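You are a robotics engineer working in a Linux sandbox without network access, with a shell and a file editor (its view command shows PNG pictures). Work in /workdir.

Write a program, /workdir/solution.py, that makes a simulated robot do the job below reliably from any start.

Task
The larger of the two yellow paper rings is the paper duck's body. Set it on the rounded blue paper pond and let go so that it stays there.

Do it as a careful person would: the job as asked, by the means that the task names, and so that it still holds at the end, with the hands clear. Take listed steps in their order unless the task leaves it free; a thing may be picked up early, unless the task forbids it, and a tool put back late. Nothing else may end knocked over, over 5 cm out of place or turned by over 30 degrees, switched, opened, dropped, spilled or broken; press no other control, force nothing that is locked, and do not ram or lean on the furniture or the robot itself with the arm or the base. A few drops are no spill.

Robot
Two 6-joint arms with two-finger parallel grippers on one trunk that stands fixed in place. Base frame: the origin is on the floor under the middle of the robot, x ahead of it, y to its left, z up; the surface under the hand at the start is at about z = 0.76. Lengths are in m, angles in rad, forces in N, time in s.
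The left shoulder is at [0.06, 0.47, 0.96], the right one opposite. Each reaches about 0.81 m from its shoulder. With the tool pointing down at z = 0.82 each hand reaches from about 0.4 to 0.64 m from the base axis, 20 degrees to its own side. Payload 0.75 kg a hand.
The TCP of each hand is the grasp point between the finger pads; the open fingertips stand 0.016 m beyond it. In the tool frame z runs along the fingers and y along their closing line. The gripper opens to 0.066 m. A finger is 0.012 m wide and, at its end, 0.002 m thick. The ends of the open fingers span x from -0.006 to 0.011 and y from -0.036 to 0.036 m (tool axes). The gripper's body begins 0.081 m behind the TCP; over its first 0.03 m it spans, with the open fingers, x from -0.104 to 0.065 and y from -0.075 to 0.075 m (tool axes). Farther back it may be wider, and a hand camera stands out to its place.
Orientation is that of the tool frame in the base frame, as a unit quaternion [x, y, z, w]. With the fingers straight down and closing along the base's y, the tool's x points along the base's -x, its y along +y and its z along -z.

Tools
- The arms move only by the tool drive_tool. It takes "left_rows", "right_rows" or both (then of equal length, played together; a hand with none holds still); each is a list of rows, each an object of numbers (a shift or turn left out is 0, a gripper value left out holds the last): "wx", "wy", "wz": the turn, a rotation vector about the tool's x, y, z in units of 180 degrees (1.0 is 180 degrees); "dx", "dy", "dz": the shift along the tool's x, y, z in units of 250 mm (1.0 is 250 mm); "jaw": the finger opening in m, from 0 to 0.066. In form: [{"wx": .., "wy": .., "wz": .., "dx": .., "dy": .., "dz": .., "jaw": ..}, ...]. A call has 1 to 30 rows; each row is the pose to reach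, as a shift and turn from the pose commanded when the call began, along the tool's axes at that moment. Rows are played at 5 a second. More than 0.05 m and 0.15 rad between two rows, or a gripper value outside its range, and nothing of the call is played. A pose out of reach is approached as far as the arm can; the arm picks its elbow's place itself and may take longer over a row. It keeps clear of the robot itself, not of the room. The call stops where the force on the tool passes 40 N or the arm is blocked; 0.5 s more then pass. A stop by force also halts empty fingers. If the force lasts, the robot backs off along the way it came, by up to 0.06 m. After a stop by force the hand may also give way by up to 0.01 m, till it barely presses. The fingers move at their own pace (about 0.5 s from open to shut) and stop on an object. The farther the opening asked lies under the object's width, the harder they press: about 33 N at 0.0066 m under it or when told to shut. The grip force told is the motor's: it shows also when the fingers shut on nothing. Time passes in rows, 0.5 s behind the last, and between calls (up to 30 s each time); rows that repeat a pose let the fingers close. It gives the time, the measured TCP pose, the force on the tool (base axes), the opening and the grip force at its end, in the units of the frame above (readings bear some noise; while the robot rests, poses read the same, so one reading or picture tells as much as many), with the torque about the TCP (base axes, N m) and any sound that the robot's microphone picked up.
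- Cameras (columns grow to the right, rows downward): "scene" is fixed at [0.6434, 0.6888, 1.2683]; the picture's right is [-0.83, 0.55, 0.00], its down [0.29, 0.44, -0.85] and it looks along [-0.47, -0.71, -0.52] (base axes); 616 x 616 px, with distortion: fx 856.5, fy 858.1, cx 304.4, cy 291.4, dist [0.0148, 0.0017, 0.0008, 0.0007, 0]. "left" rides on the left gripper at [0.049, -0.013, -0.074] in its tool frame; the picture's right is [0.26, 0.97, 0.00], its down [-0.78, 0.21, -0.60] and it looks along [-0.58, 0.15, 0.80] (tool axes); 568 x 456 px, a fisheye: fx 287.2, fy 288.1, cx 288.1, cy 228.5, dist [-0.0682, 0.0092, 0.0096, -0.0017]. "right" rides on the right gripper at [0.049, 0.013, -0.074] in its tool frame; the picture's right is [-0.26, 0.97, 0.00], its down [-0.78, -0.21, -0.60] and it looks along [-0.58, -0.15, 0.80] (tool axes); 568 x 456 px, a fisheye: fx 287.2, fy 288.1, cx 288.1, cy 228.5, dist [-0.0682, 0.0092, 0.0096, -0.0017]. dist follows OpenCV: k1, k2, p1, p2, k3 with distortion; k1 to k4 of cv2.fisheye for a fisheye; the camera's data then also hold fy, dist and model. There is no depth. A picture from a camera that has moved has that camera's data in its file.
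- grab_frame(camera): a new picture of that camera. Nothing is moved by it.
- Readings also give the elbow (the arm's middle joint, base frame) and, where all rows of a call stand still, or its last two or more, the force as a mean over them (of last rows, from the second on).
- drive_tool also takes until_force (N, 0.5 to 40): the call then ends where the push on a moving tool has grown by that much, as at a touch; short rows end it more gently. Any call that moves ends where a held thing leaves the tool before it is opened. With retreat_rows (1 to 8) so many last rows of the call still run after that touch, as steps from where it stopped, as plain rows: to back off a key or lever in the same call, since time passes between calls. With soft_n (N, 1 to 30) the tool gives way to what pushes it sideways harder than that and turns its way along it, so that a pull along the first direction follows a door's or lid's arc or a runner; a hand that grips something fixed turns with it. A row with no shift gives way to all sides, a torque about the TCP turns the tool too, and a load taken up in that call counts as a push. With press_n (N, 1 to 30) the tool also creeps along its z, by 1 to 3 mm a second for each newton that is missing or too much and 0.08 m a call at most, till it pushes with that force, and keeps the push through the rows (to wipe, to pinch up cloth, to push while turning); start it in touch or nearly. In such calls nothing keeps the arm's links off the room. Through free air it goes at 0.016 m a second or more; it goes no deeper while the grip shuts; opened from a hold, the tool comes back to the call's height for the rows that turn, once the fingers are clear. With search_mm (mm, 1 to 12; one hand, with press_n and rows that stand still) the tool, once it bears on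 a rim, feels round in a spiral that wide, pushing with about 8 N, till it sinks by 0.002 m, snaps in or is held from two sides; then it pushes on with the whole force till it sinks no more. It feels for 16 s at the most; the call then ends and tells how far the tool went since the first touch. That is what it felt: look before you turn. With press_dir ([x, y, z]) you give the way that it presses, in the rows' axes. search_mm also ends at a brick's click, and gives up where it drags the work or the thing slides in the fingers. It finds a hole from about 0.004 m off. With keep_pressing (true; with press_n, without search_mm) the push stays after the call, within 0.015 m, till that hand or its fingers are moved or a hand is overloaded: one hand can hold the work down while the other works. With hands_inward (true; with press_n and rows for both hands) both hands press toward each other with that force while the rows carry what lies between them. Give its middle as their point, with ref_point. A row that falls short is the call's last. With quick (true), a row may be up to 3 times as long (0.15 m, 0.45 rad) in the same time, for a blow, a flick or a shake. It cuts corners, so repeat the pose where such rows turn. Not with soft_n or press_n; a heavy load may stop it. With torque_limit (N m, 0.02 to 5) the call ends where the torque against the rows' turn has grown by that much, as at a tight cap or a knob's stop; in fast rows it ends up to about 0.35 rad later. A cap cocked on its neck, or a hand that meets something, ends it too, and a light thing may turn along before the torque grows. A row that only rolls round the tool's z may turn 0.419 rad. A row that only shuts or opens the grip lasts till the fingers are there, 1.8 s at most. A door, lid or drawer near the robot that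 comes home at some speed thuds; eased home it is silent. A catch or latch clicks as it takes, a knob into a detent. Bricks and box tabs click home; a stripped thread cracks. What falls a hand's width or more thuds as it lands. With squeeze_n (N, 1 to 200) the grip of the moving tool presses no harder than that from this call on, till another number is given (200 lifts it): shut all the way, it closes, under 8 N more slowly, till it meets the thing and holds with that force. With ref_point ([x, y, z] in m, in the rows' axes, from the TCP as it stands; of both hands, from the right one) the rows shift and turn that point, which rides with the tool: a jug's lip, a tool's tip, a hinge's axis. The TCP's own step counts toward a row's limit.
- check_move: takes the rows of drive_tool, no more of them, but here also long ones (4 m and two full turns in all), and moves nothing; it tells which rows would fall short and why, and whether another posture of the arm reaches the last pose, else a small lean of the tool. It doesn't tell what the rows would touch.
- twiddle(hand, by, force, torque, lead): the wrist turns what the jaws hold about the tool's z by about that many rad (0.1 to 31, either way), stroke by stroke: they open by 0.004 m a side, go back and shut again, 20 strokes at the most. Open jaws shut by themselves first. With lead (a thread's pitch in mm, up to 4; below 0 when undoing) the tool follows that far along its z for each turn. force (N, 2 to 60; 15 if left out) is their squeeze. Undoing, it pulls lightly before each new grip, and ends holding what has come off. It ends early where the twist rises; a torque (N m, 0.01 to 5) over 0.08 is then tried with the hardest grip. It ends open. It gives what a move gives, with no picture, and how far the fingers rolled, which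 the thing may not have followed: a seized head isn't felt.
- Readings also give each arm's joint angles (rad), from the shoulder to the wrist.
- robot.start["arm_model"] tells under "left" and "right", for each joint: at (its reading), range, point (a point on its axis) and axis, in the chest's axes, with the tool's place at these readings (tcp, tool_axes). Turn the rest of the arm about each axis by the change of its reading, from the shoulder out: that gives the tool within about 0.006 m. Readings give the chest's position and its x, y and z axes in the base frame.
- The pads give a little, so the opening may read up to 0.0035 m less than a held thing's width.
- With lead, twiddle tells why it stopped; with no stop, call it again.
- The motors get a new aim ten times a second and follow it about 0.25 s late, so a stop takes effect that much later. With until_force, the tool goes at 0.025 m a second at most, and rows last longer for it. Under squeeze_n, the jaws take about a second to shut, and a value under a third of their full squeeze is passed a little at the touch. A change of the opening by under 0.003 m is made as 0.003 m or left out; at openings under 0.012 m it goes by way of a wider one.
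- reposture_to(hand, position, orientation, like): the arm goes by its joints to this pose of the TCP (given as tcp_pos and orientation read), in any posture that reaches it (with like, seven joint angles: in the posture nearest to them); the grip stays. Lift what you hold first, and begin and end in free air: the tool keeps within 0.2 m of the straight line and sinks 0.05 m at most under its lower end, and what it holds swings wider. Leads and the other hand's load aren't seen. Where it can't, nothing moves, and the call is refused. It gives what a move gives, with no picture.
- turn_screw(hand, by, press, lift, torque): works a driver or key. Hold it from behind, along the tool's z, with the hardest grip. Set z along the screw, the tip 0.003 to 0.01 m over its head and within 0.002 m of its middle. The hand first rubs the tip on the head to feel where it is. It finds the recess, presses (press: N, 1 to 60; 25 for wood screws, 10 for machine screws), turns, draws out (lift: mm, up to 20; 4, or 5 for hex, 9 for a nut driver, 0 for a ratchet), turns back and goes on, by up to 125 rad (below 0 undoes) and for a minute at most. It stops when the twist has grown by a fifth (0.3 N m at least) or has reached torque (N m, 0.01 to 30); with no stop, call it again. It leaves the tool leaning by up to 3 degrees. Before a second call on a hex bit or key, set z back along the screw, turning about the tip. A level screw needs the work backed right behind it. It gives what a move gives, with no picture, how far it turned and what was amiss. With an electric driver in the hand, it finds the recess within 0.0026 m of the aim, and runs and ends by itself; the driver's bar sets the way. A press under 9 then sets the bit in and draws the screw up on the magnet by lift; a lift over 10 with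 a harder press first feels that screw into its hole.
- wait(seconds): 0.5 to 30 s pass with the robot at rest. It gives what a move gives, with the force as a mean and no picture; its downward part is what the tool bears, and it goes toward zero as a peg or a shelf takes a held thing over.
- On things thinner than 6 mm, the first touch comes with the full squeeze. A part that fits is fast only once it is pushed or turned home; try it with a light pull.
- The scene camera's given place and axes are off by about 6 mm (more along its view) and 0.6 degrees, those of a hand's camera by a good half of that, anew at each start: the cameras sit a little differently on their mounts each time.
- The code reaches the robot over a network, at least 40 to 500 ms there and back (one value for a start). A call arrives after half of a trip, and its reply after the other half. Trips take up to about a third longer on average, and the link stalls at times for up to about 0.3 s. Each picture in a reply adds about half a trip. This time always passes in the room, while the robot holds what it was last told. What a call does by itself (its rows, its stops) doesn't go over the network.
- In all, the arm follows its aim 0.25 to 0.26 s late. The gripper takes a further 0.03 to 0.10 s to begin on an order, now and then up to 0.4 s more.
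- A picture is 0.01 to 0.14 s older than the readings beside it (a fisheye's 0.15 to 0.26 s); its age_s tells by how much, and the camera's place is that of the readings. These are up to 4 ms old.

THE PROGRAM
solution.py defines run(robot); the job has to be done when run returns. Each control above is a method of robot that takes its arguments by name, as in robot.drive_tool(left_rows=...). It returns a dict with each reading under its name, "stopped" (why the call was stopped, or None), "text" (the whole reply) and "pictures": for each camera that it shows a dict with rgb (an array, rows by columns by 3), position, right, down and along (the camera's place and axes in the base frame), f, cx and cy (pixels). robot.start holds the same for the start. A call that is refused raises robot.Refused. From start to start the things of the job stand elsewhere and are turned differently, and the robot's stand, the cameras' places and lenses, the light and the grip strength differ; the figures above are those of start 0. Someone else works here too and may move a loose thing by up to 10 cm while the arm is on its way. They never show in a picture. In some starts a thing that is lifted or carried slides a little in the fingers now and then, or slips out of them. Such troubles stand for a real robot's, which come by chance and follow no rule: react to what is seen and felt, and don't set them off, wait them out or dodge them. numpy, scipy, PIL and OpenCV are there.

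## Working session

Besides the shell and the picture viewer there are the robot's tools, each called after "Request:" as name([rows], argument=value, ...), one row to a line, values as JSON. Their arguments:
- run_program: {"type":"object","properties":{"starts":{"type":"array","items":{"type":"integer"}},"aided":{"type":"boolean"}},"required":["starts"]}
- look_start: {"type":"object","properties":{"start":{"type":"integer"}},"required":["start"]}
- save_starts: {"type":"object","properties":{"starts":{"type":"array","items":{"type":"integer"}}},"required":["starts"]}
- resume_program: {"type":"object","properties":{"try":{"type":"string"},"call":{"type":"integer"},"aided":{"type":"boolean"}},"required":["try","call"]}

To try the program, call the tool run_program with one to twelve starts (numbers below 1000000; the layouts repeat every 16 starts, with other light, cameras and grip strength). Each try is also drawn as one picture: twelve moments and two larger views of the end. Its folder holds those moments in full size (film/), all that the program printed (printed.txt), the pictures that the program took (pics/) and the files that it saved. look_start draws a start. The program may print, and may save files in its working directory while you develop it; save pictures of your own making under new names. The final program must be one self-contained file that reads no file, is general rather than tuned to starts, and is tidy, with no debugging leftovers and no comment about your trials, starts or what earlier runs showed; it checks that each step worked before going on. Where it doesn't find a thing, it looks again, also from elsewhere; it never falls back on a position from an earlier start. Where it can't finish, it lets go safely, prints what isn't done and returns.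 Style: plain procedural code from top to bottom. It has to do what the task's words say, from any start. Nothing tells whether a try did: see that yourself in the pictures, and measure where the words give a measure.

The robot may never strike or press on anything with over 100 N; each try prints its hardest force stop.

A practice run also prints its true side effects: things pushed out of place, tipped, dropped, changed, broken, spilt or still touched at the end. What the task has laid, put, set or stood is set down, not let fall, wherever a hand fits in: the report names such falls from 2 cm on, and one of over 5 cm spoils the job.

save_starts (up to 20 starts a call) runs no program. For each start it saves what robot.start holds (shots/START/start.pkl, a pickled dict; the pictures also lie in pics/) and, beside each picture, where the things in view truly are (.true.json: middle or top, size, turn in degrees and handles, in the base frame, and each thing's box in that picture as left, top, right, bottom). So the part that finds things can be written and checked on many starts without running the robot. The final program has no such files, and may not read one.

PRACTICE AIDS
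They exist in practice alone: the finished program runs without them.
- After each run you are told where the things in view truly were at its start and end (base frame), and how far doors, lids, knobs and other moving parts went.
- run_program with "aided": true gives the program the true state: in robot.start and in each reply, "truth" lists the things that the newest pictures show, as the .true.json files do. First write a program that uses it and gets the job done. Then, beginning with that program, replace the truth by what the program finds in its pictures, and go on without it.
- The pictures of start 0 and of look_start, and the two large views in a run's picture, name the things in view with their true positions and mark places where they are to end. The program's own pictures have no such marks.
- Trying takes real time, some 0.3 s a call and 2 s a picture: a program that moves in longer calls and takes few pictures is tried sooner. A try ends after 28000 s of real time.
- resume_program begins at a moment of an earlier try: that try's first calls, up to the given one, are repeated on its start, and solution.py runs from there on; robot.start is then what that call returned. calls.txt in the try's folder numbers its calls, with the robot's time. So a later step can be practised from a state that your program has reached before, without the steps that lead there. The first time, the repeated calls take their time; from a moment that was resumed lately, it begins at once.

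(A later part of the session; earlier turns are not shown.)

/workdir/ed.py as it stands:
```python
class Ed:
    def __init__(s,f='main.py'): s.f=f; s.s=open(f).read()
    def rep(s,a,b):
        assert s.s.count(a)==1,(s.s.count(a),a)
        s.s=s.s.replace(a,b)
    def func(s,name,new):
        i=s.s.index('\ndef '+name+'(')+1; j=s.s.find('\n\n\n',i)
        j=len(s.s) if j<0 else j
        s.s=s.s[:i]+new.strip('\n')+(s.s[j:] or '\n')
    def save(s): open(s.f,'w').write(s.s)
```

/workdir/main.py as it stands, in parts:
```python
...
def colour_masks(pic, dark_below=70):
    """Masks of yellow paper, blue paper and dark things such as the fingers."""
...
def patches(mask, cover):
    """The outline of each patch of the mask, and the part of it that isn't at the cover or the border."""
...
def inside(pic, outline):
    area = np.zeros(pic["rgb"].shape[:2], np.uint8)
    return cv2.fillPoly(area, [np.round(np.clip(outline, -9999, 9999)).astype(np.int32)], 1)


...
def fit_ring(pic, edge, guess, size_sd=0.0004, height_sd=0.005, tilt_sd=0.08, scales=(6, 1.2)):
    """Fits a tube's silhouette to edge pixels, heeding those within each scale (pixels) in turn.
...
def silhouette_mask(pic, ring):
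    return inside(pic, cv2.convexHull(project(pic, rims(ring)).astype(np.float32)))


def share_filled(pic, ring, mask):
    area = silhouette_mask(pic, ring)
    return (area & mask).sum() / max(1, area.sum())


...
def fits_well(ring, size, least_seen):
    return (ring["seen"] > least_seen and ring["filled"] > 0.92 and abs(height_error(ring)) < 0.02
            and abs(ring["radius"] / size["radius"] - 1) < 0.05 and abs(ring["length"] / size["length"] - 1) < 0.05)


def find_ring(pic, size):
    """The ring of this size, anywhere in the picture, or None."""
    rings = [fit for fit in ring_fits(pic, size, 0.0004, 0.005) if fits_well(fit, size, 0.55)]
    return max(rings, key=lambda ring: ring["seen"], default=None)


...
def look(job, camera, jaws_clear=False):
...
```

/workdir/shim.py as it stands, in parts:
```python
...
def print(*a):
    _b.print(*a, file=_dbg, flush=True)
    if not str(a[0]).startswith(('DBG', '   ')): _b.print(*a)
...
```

Request:
run_program(starts=[15,47,31,6,8,4], aided=true)

```text
start 15: the program ran to its end; ended at 124 s after 105 calls; force stops 0; side effects: none; picture: runs/011_start15/film.png
truly, at the start (base frame, m): large paper ring middle [0.363, 0.02, 0.786], its own corners [[0.368, -0.009, 0.762], [0.355, -0.007, 0.76], [0.361, 0.049, 0.76], [0.375, 0.047, 0.762]], 33% lying open; blue paper pond middle [0.375, 0.22, 0.76], its own corners [[0.32, 0.18, 0.76], [0.423, 0.178, 0.76], [0.42, 0.265, 0.76], [0.317, 0.256, 0.76]], 100% lying open; small paper ring middle [0.343, -0.13, 0.78], its own corners [[0.349, -0.158, 0.762], [0.336, -0.157, 0.76], [0.341, -0.102, 0.76], [0.354, -0.104, 0.762]], 33% lying open; eraser middle [0.415, 0.1, 0.766], turned -90.0 degrees; short paper strip middle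 [0.67, 0.235, 0.76], its own corners [[0.59, 0.212, 0.76], [0.747, 0.203, 0.76], [0.75, 0.258, 0.76], [0.593, 0.266, 0.76]], 100% lying open; yellow paper sheet middle [0.698, -0.087, 0.76], its own corners [[0.61, 0.017, 0.76], [0.594, -0.172, 0.76], [0.783, -0.19, 0.76], [0.804, -0.004, 0.76]], 100% lying open; long paper strip middle [0.67, 0.145, 0.76], its own corners [[0.573, 0.112, 0.76], [0.77, 0.123, 0.76], [0.767, 0.177, 0.76], [0.57, 0.167, 0.76]], 100% lying open; steel ruler middle [0.708, -0.139, 0.76], turned 177.0 degrees; jar lid middle [0.77, 0.65, 0.894], turned -80.0 degrees
truly, at the end (base frame, m): large paper ring middle [0.382, 0.221, 0.786], its own corners [[0.403, 0.2, 0.762], [0.391, 0.193, 0.76], [0.365, 0.244, 0.76], [0.377, 0.25, 0.762]], 34% lying open; blue paper pond middle [0.375, 0.22, 0.76], its own corners [[0.32, 0.18, 0.76], [0.423, 0.178, 0.76], [0.42, 0.265, 0.76], [0.317, 0.256, 0.76]], 100% lying open; eraser middle [0.415, 0.1, 0.766], turned -90.0 degrees; small paper ring middle [0.343, -0.13, 0.78], its own corners [[0.349, -0.158, 0.762], [0.336, -0.157, 0.76], [0.341, -0.102, 0.76], [0.354, -0.104, 0.762]], 33% lying open; short paper strip middle [0.67, 0.235, 0.76], its own corners [[0.59, 0.212, 0.76], [0.747, 0.203, 0.76], [0.75, 0.258, 0.76], [0.593, 0.266, 0.76]], 100% lying open; long paper strip middle [0.67, 0.145, 0.76], its own corners [[0.573, 0.112, 0.76], [0.77, 0.123, 0.76], [0.767, 0.177, 0.76], [0.57, 0.167, 0.76]], 100% lying open; glue bottle middle [0.686, -0.449, 0.772], turned -107.0 degrees; orange paper sheet middle [0.7, -0.317, 0.76], its own corners [[0.588, -0.179, 0.76], [0.537, -0.382, 0.76], [0.812, -0.456, 0.76], [0.861, -0.249, 0.76]], 100% lying open
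staged: {'move': [0.07, -0.07, 30]}
staging over at 60.3
the ring lies 5 mm from the pond's middle
done: the large ring rests on the pond

start 47: the program ran to its end; ended at 141 s after 108 calls; force stops 0; side effects: none; picture: runs/011_start47/film.png
truly, at the start (base frame, m): large paper ring middle [0.363, 0.02, 0.786], its own corners [[0.368, -0.009, 0.762], [0.355, -0.007, 0.76], [0.361, 0.049, 0.76], [0.375, 0.047, 0.762]], 33% lying open; blue paper pond middle [0.375, 0.22, 0.76], its own corners [[0.32, 0.18, 0.76], [0.423, 0.178, 0.76], [0.42, 0.265, 0.76], [0.317, 0.256, 0.76]], 100% lying open; small paper ring middle [0.343, -0.13, 0.78], its own corners [[0.349, -0.158, 0.762], [0.336, -0.157, 0.76], [0.341, -0.102, 0.76], [0.354, -0.104, 0.762]], 33% lying open; eraser middle [0.415, 0.1, 0.766], turned -90.0 degrees; short paper strip middle [0.67, 0.235, 0.76], its own corners [[0.59, 0.212, 0.76], [0.747, 0.203, 0.76], [0.75, 0.258, 0.76], [0.593, 0.266, 0.76]], 100% lying open; long paper strip middle [0.67, 0.145, 0.76], its own corners [[0.573, 0.112, 0.76], [0.77, 0.123, 0.76], [0.767, 0.177, 0.76], [0.57, 0.167, 0.76]], 100% lying open; jar lid middle [0.77, 0.65, 0.894], turned -80.0 degrees; plywood plaque middle [0.82, 0.345, 0.762], turned -86.0 degrees; bead jar middle [0.77, 0.65, 0.849], turned -80.0 degrees; yellow paper sheet middle [0.698, -0.087, 0.76], its own corners [[0.61, 0.017, 0.76], [0.594, -0.172, 0.76], [0.783, -0.19, 0.76], [0.804, -0.004, 0.76]], 100% lying open
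truly, at the end (base frame, m): large paper ring middle [0.38, 0.226, 0.786], its own corners [[0.388, 0.195, 0.767], [0.376, 0.198, 0.76], [0.392, 0.252, 0.76], [0.404, 0.249, 0.767]], 34% lying open; blue paper pond middle [0.375, 0.22, 0.76], its own corners [[0.32, 0.18, 0.76], [0.424, 0.179, 0.76], [0.42, 0.265, 0.76], [0.317, 0.256, 0.76]], 100% lying open; eraser middle [0.415, 0.1, 0.766], turned -90.0 degrees; small paper ring middle [0.343, -0.13, 0.78], its own corners [[0.349, -0.158, 0.762], [0.336, -0.157, 0.76], [0.341, -0.102, 0.76], [0.354, -0.104, 0.762]], 33% lying open; short paper strip middle [0.67, 0.235, 0.76], its own corners [[0.59, 0.212, 0.76], [0.747, 0.203, 0.76], [0.75, 0.258, 0.76], [0.593, 0.266, 0.76]], 100% lying open; long paper strip middle [0.67, 0.145, 0.76], its own corners [[0.573, 0.112, 0.76], [0.77, 0.123, 0.76], [0.767, 0.177, 0.76], [0.57, 0.167, 0.76]], 100% lying open; glue bottle middle [0.686, -0.449, 0.772], turned -107.0 degrees; orange paper sheet middle [0.7, -0.317, 0.76], its own corners [[0.588, -0.179, 0.76], [0.537, -0.382, 0.76], [0.812, -0.456, 0.76], [0.861, -0.249, 0.76]], 100% lying open
staged: {'move': [0.03, -0.09, -10]}
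staging over at 74.8
the ring lies 2 mm from the pond's middle
done: the large ring rests on the pond

start 31: the program ran to its end; ended at 152 s after 108 calls; force stops 0; side effects: none; picture: runs/011_start31/film.png
truly, at the start (base frame, m): large paper ring middle [0.363, 0.02, 0.786], its own corners [[0.368, -0.009, 0.762], [0.355, -0.007, 0.76], [0.361, 0.049, 0.76], [0.375, 0.047, 0.762]], 33% lying open; blue paper pond middle [0.375, 0.22, 0.76], its own corners [[0.32, 0.18, 0.76], [0.423, 0.178, 0.76], [0.42, 0.265, 0.76], [0.317, 0.256, 0.76]], 100% lying open; small paper ring middle [0.343, -0.13, 0.78], its own corners [[0.349, -0.158, 0.762], [0.336, -0.157, 0.76], [0.341, -0.102, 0.76], [0.354, -0.104, 0.762]], 33% lying open; eraser middle [0.415, 0.1, 0.766], turned -90.0 degrees; short paper strip middle [0.67, 0.235, 0.76], its own corners [[0.59, 0.212, 0.76], [0.747, 0.203, 0.76], [0.75, 0.258, 0.76], [0.593, 0.266, 0.76]], 100% lying open; yellow paper sheet middle [0.698, -0.087, 0.76], its own corners [[0.61, 0.017, 0.76], [0.594, -0.172, 0.76], [0.783, -0.19, 0.76], [0.804, -0.004, 0.76]], 100% lying open; long paper strip middle [0.67, 0.145, 0.76], its own corners [[0.573, 0.112, 0.76], [0.77, 0.123, 0.76], [0.767, 0.177, 0.76], [0.57, 0.167, 0.76]], 100% lying open
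truly, at the end (base frame, m): large paper ring middle [0.383, 0.224, 0.786], its own corners [[0.411, 0.218, 0.761], [0.406, 0.205, 0.762], [0.353, 0.224, 0.762], [0.358, 0.237, 0.761]], 34% lying open; blue paper pond middle [0.374, 0.22, 0.76], its own corners [[0.319, 0.18, 0.76], [0.422, 0.179, 0.76], [0.419, 0.265, 0.76], [0.316, 0.257, 0.76]], 100% lying open; eraser middle [0.415, 0.1, 0.766], turned -90.0 degrees; small paper ring middle [0.343, -0.13, 0.78], its own corners [[0.349, -0.158, 0.762], [0.336, -0.157, 0.76], [0.341, -0.102, 0.76], [0.354, -0.104, 0.762]], 33% lying open; short paper strip middle [0.67, 0.235, 0.76], its own corners [[0.59, 0.212, 0.76], [0.747, 0.203, 0.76], [0.75, 0.258, 0.76], [0.593, 0.266, 0.76]], 100% lying open; long paper strip middle [0.67, 0.145, 0.76], its own corners [[0.573, 0.112, 0.76], [0.77, 0.123, 0.76], [0.767, 0.177, 0.76], [0.57, 0.167, 0.76]], 100% lying open; glue bottle middle [0.686, -0.449, 0.772], turned -107.0 degrees; orange paper sheet middle [0.7, -0.317, 0.76], its own corners [[0.588, -0.179, 0.76], [0.537, -0.382, 0.76], [0.812, -0.456, 0.76], [0.861, -0.249, 0.76]], 100% lying open
staged: {'move': [0.1, 0.0, 75]}
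staging over at 70.1
the ring lies 7 mm from the pond's middle
done: the large ring rests on the pond

start 6: the program ran to its end; ended at 91 s after 69 calls; force stops 0; side effects: none; picture: runs/011_start6/film.png
truly, at the start (base frame, m): large paper ring middle [0.363, 0.07, 0.786], its own corners [[0.368, 0.041, 0.762], [0.355, 0.043, 0.76], [0.361, 0.099, 0.76], [0.375, 0.097, 0.762]], 33% lying open; blue paper pond middle [0.375, 0.27, 0.76], its own corners [[0.32, 0.23, 0.76], [0.423, 0.228, 0.76], [0.42, 0.315, 0.76], [0.318, 0.306, 0.76]], 100% lying open; small paper ring middle [0.343, -0.08, 0.78], its own corners [[0.349, -0.108, 0.762], [0.336, -0.107, 0.76], [0.341, -0.052, 0.76], [0.354, -0.054, 0.762]], 33% lying open; eraser middle [0.28, 0.037, 0.766], turned -90.0 degrees; short paper strip middle [0.67, 0.285, 0.76], its own corners [[0.59, 0.262, 0.76], [0.748, 0.253, 0.76], [0.75, 0.308, 0.76], [0.593, 0.316, 0.76]], 100% lying open; yellow paper sheet middle [0.698, -0.037, 0.76], its own corners [[0.61, 0.067, 0.76], [0.594, -0.122, 0.76], [0.783, -0.14, 0.76], [0.804, 0.046, 0.76]], 100% lying open; long paper strip middle [0.67, 0.195, 0.76], its own corners [[0.573, 0.162, 0.76], [0.77, 0.173, 0.76], [0.767, 0.227, 0.76], [0.57, 0.217, 0.76]], 100% lying open; steel ruler middle [0.708, -0.089, 0.76], turned 177.0 degrees
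truly, at the end (base frame, m): large paper ring middle [0.37, 0.277, 0.786], its own corners [[0.376, 0.248, 0.762], [0.362, 0.25, 0.76], [0.368, 0.306, 0.76], [0.382, 0.304, 0.762]], 33% lying open; blue paper pond middle [0.375, 0.27, 0.76], its own corners [[0.32, 0.23, 0.76], [0.423, 0.228, 0.76], [0.42, 0.315, 0.76], [0.318, 0.306, 0.76]], 100% lying open; eraser middle [0.28, 0.037, 0.766], turned -90.0 degrees; short paper strip middle [0.67, 0.285, 0.76], its own corners [[0.59, 0.262, 0.76], [0.748, 0.253, 0.76], [0.75, 0.308, 0.76], [0.593, 0.316, 0.76]], 100% lying open; long paper strip middle [0.67, 0.195, 0.76], its own corners [[0.573, 0.162, 0.76], [0.77, 0.173, 0.76], [0.767, 0.227, 0.76], [0.57, 0.217, 0.76]], 100% lying open; small paper ring middle [0.343, -0.08, 0.78], its own corners [[0.349, -0.108, 0.762], [0.336, -0.107, 0.76], [0.341, -0.052, 0.76], [0.354, -0.054, 0.762]], 33% lying open; glue bottle middle [0.686, -0.399, 0.772], turned -107.0 degrees; pencil middle [0.679, -0.488, 0.764], turned 128.0 degrees; orange paper sheet middle [0.7, -0.267, 0.76], its own corners [[0.588, -0.129, 0.76], [0.537, -0.332, 0.76], [0.812, -0.406, 0.76], [0.861, -0.199, 0.76]], 100% lying open
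staged: {'slide': [0.01, 0.009, 0]}
staged slide at 64.0 [0.3754 0.1714 0.8143]
the ring lies 5 mm from the pond's middle
done: the large ring rests on the pond

start 8: the program ran to its end; ended at 94 s after 64 calls; force stops 0; side effects: none; picture: runs/011_start8/film.png
truly, at the start (base frame, m): large paper ring middle [0.363, 0.07, 0.786], its own corners [[0.368, 0.041, 0.762], [0.355, 0.043, 0.76], [0.361, 0.099, 0.76], [0.375, 0.097, 0.762]], 33% lying open; blue paper pond middle [0.375, 0.27, 0.76], its own corners [[0.32, 0.23, 0.76], [0.423, 0.228, 0.76], [0.42, 0.315, 0.76], [0.318, 0.306, 0.76]], 100% lying open; eraser middle [0.28, 0.106, 0.766], turned -90.0 degrees; small paper ring middle [0.343, -0.08, 0.78], its own corners [[0.349, -0.108, 0.762], [0.336, -0.107, 0.76], [0.341, -0.052, 0.76], [0.354, -0.054, 0.762]], 33% lying open; short paper strip middle [0.67, 0.285, 0.76], its own corners [[0.59, 0.262, 0.76], [0.748, 0.253, 0.76], [0.75, 0.308, 0.76], [0.593, 0.316, 0.76]], 100% lying open; long paper strip middle [0.67, 0.195, 0.76], its own corners [[0.573, 0.162, 0.76], [0.77, 0.173, 0.76], [0.767, 0.227, 0.76], [0.57, 0.217, 0.76]], 100% lying open
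truly, at the end (base frame, m): large paper ring middle [0.38, 0.262, 0.786], its own corners [[0.386, 0.233, 0.762], [0.372, 0.234, 0.76], [0.378, 0.291, 0.76], [0.391, 0.289, 0.762]], 33% lying open; blue paper pond middle [0.375, 0.27, 0.76], its own corners [[0.32, 0.23, 0.76], [0.423, 0.228, 0.76], [0.42, 0.315, 0.76], [0.318, 0.306, 0.76]], 100% lying open; eraser middle [0.28, 0.106, 0.766], turned -90.0 degrees; short paper strip middle [0.67, 0.285, 0.76], its own corners [[0.59, 0.262, 0.76], [0.748, 0.253, 0.76], [0.75, 0.308, 0.76], [0.593, 0.316, 0.76]], 100% lying open; long paper strip middle [0.67, 0.195, 0.76], its own corners [[0.573, 0.162, 0.76], [0.77, 0.173, 0.76], [0.767, 0.227, 0.76], [0.57, 0.217, 0.76]], 100% lying open; small paper ring middle [0.343, -0.08, 0.78], its own corners [[0.349, -0.108, 0.762], [0.336, -0.107, 0.76], [0.341, -0.052, 0.76], [0.354, -0.054, 0.762]], 33% lying open; glue bottle middle [0.686, -0.399, 0.772], turned -107.0 degrees; pencil middle [0.679, -0.488, 0.764], turned 128.0 degrees; orange paper sheet middle [0.7, -0.267, 0.76], its own corners [[0.588, -0.129, 0.76], [0.537, -0.332, 0.76], [0.812, -0.406, 0.76], [0.861, -0.199, 0.76]], 100% lying open
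staged: {'slide': [-0.012, 0.005, 0.3]}
staged slide at 65.7 [0.3663 0.172  0.8101]
the ring lies 10 mm from the pond's middle
done: the large ring rests on the pond

start 4: the program ran to its end; ended at 243 s after 225 calls; force stops 0; side effects: none; picture: runs/011_start4/film.png
truly, at the start (base frame, m): large paper ring middle [0.363, 0.12, 0.786], its own corners [[0.368, 0.091, 0.762], [0.355, 0.093, 0.76], [0.361, 0.149, 0.76], [0.375, 0.147, 0.762]], 33% lying open; blue paper pond middle [0.375, 0.32, 0.76], its own corners [[0.32, 0.28, 0.76], [0.423, 0.278, 0.76], [0.42, 0.365, 0.76], [0.318, 0.356, 0.76]], 100% lying open; small paper ring middle [0.343, -0.03, 0.78], its own corners [[0.349, -0.058, 0.762], [0.336, -0.057, 0.76], [0.341, -0.002, 0.76], [0.354, -0.004, 0.762]], 33% lying open; eraser middle [0.28, 0.089, 0.766], turned -90.0 degrees; short paper strip middle [0.67, 0.335, 0.76], its own corners [[0.59, 0.312, 0.76], [0.748, 0.303, 0.76], [0.75, 0.358, 0.76], [0.593, 0.366, 0.76]], 100% lying open; long paper strip middle [0.67, 0.245, 0.76], its own corners [[0.573, 0.212, 0.76], [0.77, 0.223, 0.76], [0.767, 0.277, 0.76], [0.57, 0.267, 0.76]], 100% lying open; yellow paper sheet middle [0.698, 0.013, 0.76], its own corners [[0.61, 0.117, 0.76], [0.594, -0.072, 0.76], [0.783, -0.09, 0.76], [0.804, 0.096, 0.76]], 100% lying open
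truly, at the end (base frame, m): large paper ring middle [0.383, 0.118, 0.788], its own corners [[0.395, 0.141, 0.76], [0.382, 0.144, 0.76], [0.382, 0.144, 0.817], [0.395, 0.141, 0.817]], 7% lying open; blue paper pond middle [0.375, 0.32, 0.76], its own corners [[0.32, 0.28, 0.76], [0.423, 0.278, 0.76], [0.42, 0.365, 0.76], [0.318, 0.356, 0.76]], 100% lying open; eraser middle [0.28, 0.089, 0.766], turned -90.0 degrees; small paper ring middle [0.343, -0.03, 0.78], its own corners [[0.349, -0.058, 0.762], [0.336, -0.057, 0.76], [0.341, -0.002, 0.76], [0.354, -0.004, 0.762]], 33% lying open; long paper strip middle [0.67, 0.245, 0.76], its own corners [[0.573, 0.212, 0.76], [0.77, 0.223, 0.76], [0.767, 0.277, 0.76], [0.57, 0.267, 0.76]], 100% lying open; yellow paper sheet middle [0.698, 0.013, 0.76], its own corners [[0.61, 0.117, 0.76], [0.594, -0.072, 0.76], [0.783, -0.09, 0.76], [0.804, 0.096, 0.76]], 100% lying open; short paper strip middle [0.67, 0.335, 0.76], its own corners [[0.59, 0.312, 0.76], [0.748, 0.303, 0.76], [0.75, 0.358, 0.76], [0.593, 0.366, 0.76]], 100% lying open; paper beak middle [0.535, -0.615, 0.761], its own corners [[0.524, -0.601, 0.761], [0.531, -0.632, 0.761], [0.546, -0.629, 0.761], [0.539, -0.598, 0.761]], 100% lying open; steel ruler middle [0.708, -0.039, 0.76], turned 177.0 degrees; glue bottle middle [0.686, -0.349, 0.772], turned -107.0 degrees; pencil middle [0.679, -0.438, 0.764], turned 128.0 degrees; clear cap middle [0.712, -0.394, 0.766], turned -110.0 degrees
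staged: {'stand': 1}
staging over at 64.6
the ring isn't set on the pond yet; looking again
the ring isn't set on the pond yet; looking again
the ring isn't set on the pond yet; looking again
the ring isn't set on the pond yet; looking again
the ring isn't set on the pond yet; looking again
the ring isn't set on the pond yet; looking again
the ring isn't set on the pond yet; looking again
the ring isn't set on the pond yet; looking again
not done: the large ring could not be set on the pond
```

```bash
cd /workdir && awk '/staging over/{f=1} f' runs/011_start4/dbg.txt | cut -c1-200 | head -50; cat > v8.py <<'E'
import pickle,sys,numpy as np,cv2
import main as M
log=pickle.load(open(sys.argv[1]+'/log.pkl','rb'))
t0=float(sys.argv[2]); ims=[]; t=0
for i,(n,kw,r) in enumerate(log):
    t=r.get('clock',t)
    if n=='grab_frame' and t>t0 and kw['camera']=='left' and len(ims)<6:
        pic=r['pictures']['left']
        y,b,d=M.colour_masks(pic)
        im=pic['rgb'].copy()
        for o,e in M.patches(y,d):
            im[o[:,1],o[:,0]]=(255,0,0); im[e[:,1],e[:,0]]=(0,255,0)
        cv2.putText(im,str(i),(5,20),0,0.7,(255,255,255),2)
        ims.append(im)
cv2.imwrite('/tmp/v.png',np.vstack([np.hstack(ims[:3]),np.hstack(ims[3:])])[:,:,::-1])
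E
python v8.py runs/011_start4 64.7
```

```text
staging over at 64.6
   true 43 [0.3827 0.1145 0.7868] 0.817 seam [0.76, 0.76, 0.817, 0.817] [[0.375, 0.32]]
   mv left 44 t 68.4 rows 10 [0.3765, 0.1201, 0.9268] 0.066 
   true 45 [0.3827 0.1145 0.7868] 0.817 seam [0.76, 0.76, 0.817, 0.817] [[0.375, 0.32]]
   true 46 [0.3827 0.1145 0.7868] 0.817 seam [0.76, 0.76, 0.817, 0.817] [[0.375, 0.32]]
   true 47 [0.3827 0.1145 0.7868] 0.817 seam [0.76, 0.76, 0.817, 0.817] [[0.375, 0.32]]
   mv left 48 t 72.3 rows 2 [0.3771, 0.1234, 0.9268] 0.066 
   true 49 [0.3827 0.1145 0.7868] 0.817 seam [0.76, 0.76, 0.817, 0.817] [[0.375, 0.32]]
   true 50 [0.3827 0.1145 0.7868] 0.817 seam [0.76, 0.76, 0.817, 0.817] [[0.375, 0.32]]
   true 51 [0.3827 0.1145 0.7868] 0.817 seam [0.76, 0.76, 0.817, 0.817] [[0.375, 0.32]]
   mv left 52 t 76.1 rows 2 [0.3788, 0.1295, 0.924] 0.066 
   true 53 [0.3827 0.1145 0.7868] 0.817 seam [0.76, 0.76, 0.817, 0.817] [[0.375, 0.32]]
   true 54 [0.3827 0.1145 0.7868] 0.817 seam [0.76, 0.76, 0.817, 0.817] [[0.375, 0.32]]
   true 55 [0.3827 0.1145 0.7868] 0.817 seam [0.76, 0.76, 0.817, 0.817] [[0.375, 0.32]]
   mv left 56 t 80.2 rows 2 [0.3785, 0.1312, 0.9232] 0.066 
   true 57 [0.3827 0.1145 0.7868] 0.817 seam [0.76, 0.76, 0.817, 0.817] [[0.375, 0.32]]
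   true 58 [0.3827 0.1145 0.7868] 0.817 seam [0.76, 0.76, 0.817, 0.817] [[0.375, 0.32]]
   true 59 [0.3827 0.1145 0.7868] 0.817 seam [0.76, 0.76, 0.817, 0.817] [[0.375, 0.32]]
   mv left 60 t 83.8 rows 2 [0.378, 0.1315, 0.9234] 0.066 
   true 61 [0.3827 0.1145 0.7868] 0.817 seam [0.76, 0.76, 0.817, 0.817] [[0.375, 0.32]]
   true 62 [0.3827 0.1145 0.7868] 0.817 seam [0.76, 0.76, 0.817, 0.817] [[0.375, 0.32]]
   true 63 [0.3827 0.1145 0.7868] 0.817 seam [0.76, 0.76, 0.817, 0.817] [[0.375, 0.32]]
the ring isn't set on the pond yet; looking again
   true 64 [0.3827 0.1145 0.7868] 0.817 seam [0.76, 0.76, 0.817, 0.817] [[0.375, 0.32]]
   true 65 [0.3827 0.1145 0.7868] 0.817 seam [0.76, 0.76, 0.817, 0.817] [[0.375, 0.32]]
   true 66 [0.3827 0.1145 0.7868] 0.817 seam [0.76, 0.76, 0.817, 0.817] [[0.375, 0.32]]
   mv left 67 t 90.3 rows 2 [0.3772, 0.1292, 0.926] 0.066 
   true 68 [0.3827 0.1145 0.7868] 0.817 seam [0.76, 0.76, 0.817, 0.817] [[0.375, 0.32]]
   true 69 [0.3827 0.1145 0.7868] 0.817 seam [0.76, 0.76, 0.817, 0.817] [[0.375, 0.32]]
   true 70 [0.3827 0.1145 0.7868] 0.817 seam [0.76, 0.76, 0.817, 0.817] [[0.375, 0.32]]
   mv left 71 t 94.1 rows 2 [0.3784, 0.1278, 0.9291] 0.066 
   true 72 [0.3827 0.1145 0.7868] 0.817 seam [0.76, 0.76, 0.817, 0.817] [[0.375, 0.32]]
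   true 73 [0.3827 0.1145 0.7868] 0.817 seam [0.76, 0.76, 0.817, 0.817] [[0.375, 0.32]]
   true 74 [0.3827 0.1145 0.7868] 0.817 seam [0.76, 0.76, 0.817, 0.817] [[0.375, 0.32]]
   mv left 75 t 97.6 rows 2 [0.379, 0.127, 0.9302] 0.066 
   true 76 [0.3827 0.1145 0.7868] 0.817 seam [0.76, 0.76, 0.817, 0.817] [[0.375, 0.32]]
   true 77 [0.3827 0.1145 0.7868] 0.817 seam [0.76, 0.76, 0.817, 0.817] [[0.375, 0.32]]
   true 78 [0.3827 0.1145 0.7868] 0.817 seam [0.76, 0.76, 0.817, 0.817] [[0.375, 0.32]]
   mv left 79 t 101.5 rows 2 [0.379, 0.1289, 0.9294] 0.066 
   true 80 [0.3827 0.1145 0.7868] 0.817 seam [0.76, 0.76, 0.817, 0.817] [[0.375, 0.32]]
   true 81 [0.3827 0.1145 0.7868] 0.817 seam [0.76, 0.76, 0.817, 0.817] [[0.375, 0.32]]
   true 82 [0.3827 0.1145 0.7868] 0.817 seam [0.76, 0.76, 0.817, 0.817] [[0.375, 0.32]]
   mv left 83 t 105.4 rows 2 [0.3777, 0.131, 0.9297] 0.066 
   true 84 [0.3827 0.1145 0.7868] 0.817 seam [0.76, 0.76, 0.817, 0.817] [[0.375, 0.32]]
   true 85 [0.3827 0.1145 0.7868] 0.817 seam [0.76, 0.76, 0.817, 0.817] [[0.375, 0.32]]
   true 86 [0.3827 0.1145 0.7868] 0.817 seam [0.76, 0.76, 0.817, 0.817] [[0.375, 0.32]]
the ring isn't set on the pond yet; looking again
   true 87 [0.3827 0.1145 0.7868] 0.817 seam [0.76, 0.76, 0.817, 0.817] [[0.375, 0.32]]
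   true 88 [0.3827 0.1145 0.7868] 0.817 seam [0.76, 0.76, 0.817, 0.817] [[0.375, 0.32]]
   true 89 [0.3827 0.1145 0.7868] 0.817 seam [0.76, 0.76, 0.817, 0.817] [[0.375, 0.32]]
```

View /tmp/v.png

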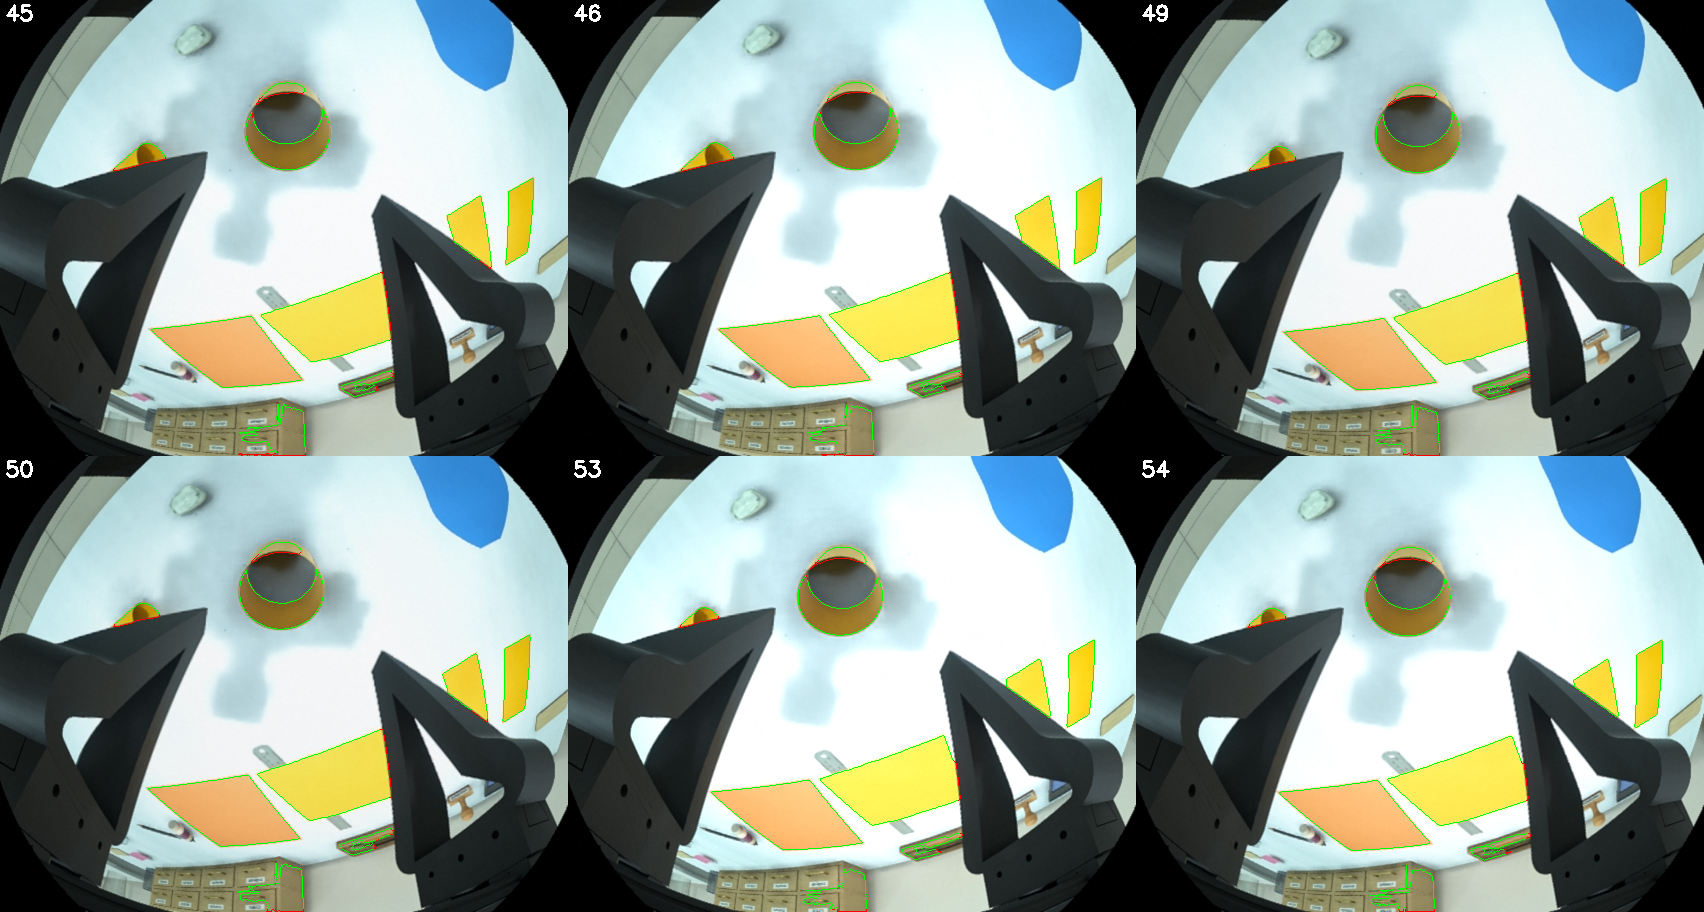

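```bash
cd /workdir && cp main.py main_v9.py && python - <<'E'
from ed import Ed
e=Ed()
e.func('refit_ring','''
def refit_ring(pic, guess, **leeway):
    """The ring near where it is expected, fitted to the yellow patches that lie there, or None."""
    yellow, _, dark = colour_masks(pic)
    expected = silhouette_mask(pic, guess)
    parts = []
    for outline, edge in patches(yellow, dark):
        area = inside(pic, outline)
        if (area & expected).sum() > min(0.2 * expected.sum(), 0.6 * area.sum()):
            parts.append((outline, edge))
    if not parts:
        return None
    outline, edge = (np.concatenate(part) for part in zip(*parts))
    area = inside(pic, cv2.convexHull(outline))
    # A wide fit follows a ring that has shifted; a narrow one isn't misled by yellow things behind it.
    ring = max((fit_ring(pic, edge, guess, scales=scales, **leeway) for scales in [(6, 1.2), (1.2,)]),
               key=lambda fit: fit["seen"])
    return dict(ring, overlap=share_filled(pic, guess, area), filled=share_filled(pic, ring, area | dark))


def track_ring(pic, ring, size):
    """The ring of this size on the table, near where it was seen last, or None."""
    ring = refit_ring(pic, dict(ring, **size), height_sd=0.01)
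    return ring if ring and fits_well(ring, size, 0.4) else None
''')
e.rep('''        seen = find_ring(look(job, "left", jaws_clear=True), job["size"])
''','''        pic = look(job, "left", jaws_clear=True)
        seen = find_ring(pic, job["size"]) or track_ring(pic, ring, job["size"])
''')
e.rep('''            pic = look(job, "left", jaws_clear=height > 0.05)
            ring = refit_ring(pic, dict(ring, **job["size"]), height_sd=0.01)
            if ring is None or not fits_well(ring, job["size"], 0.4):
''','''            ring = track_ring(look(job, "left", jaws_clear=height > 0.05), ring, job["size"])
            if ring is None:
''')
e.save()
E
cat > v6.py <<'E'
import pickle,sys,numpy as np
import main as M, main_v9 as O
R=pickle.load(open('refits2.pkl','rb'))+pickle.load(open('refits.pkl','rb'))
for d,i,pic,g,lee in R:
    a=O.refit_ring(pic,g,**lee); b=M.refit_ring(pic,g,**lee)
    if a is None or b is None: print(d,i,'none',a is None,b is None); continue
    if min(a['seen'],b['seen'])<0.55 or np.linalg.norm(a['centre']-b['centre'])>0.0005:
        print(d,i,'held' if 'pinch' in g else 'free',*[f"seen {r['seen']:.2f} fill {r['filled']:.2f} ov {r['overlap']:.2f} d {np.round((r['centre']-g['centre'])*1000,1)}" for r in (a,b)],sep=' | ')
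log=pickle.load(open('runs/011_start4/log.pkl','rb'))
size={'radius':0.0298,'length':0.0565}
for i in (45,49,53):
    r=M.refit_ring(log[i][2]['pictures']['left'],dict(size,centre=np.array([0.385,0.125,0.788]),axis=M.UP),height_sd=0.01)
    print({k:np.round(v,4) for k,v in r.items()})
E
python v6.py
```

```text
runs/010_start15 | 238 | free | seen 0.51 fill 1.00 ov 0.97 d [ 0.1 -0.9 -3.1] | seen 0.51 fill 1.00 ov 0.97 d [ 0.1 -0.9 -3.1]
runs/010_start15 | 240 | held | seen 0.48 fill 0.99 ov 0.99 d [-0.1  0.  -0.1] | seen 0.48 fill 0.99 ov 0.99 d [-0.1  0.  -0.1]
runs/010_start15 | 260 | held | seen 0.47 fill 1.00 ov 0.99 d [ 0.7 -0.8  0.5] | seen 0.47 fill 1.00 ov 0.99 d [ 0.7 -0.8  0.5]
{'radius': np.float64(0.0297), 'length': np.float64(0.0565), 'centre': array([0.3847, 0.1105, 0.7788]), 'axis': array([0.0021, 0.0127, 0.9999]), 'seen': np.float64(0.84), 'explains': np.float64(0.6803), 'overlap': np.float64(0.6907), 'filled': np.float64(0.973)}
{'radius': np.float64(0.0297), 'length': np.float64(0.0565), 'centre': array([0.385 , 0.1112, 0.7792]), 'axis': array([-9.8e-03,  5.0e-04,  1.0e+00]), 'seen': np.float64(0.83), 'explains': np.float64(0.6711), 'overlap': np.float64(0.6999), 'filled': np.float64(0.9703)}
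{'radius': np.float64(0.0297), 'length': np.float64(0.0565), 'centre': array([0.3846, 0.1109, 0.7796]), 'axis': array([-0.0156,  0.0084,  0.9998]), 'seen': np.float64(0.84), 'explains': np.float64(0.6835), 'overlap': np.float64(0.7015), 'filled': np.float64(0.9727)}
```

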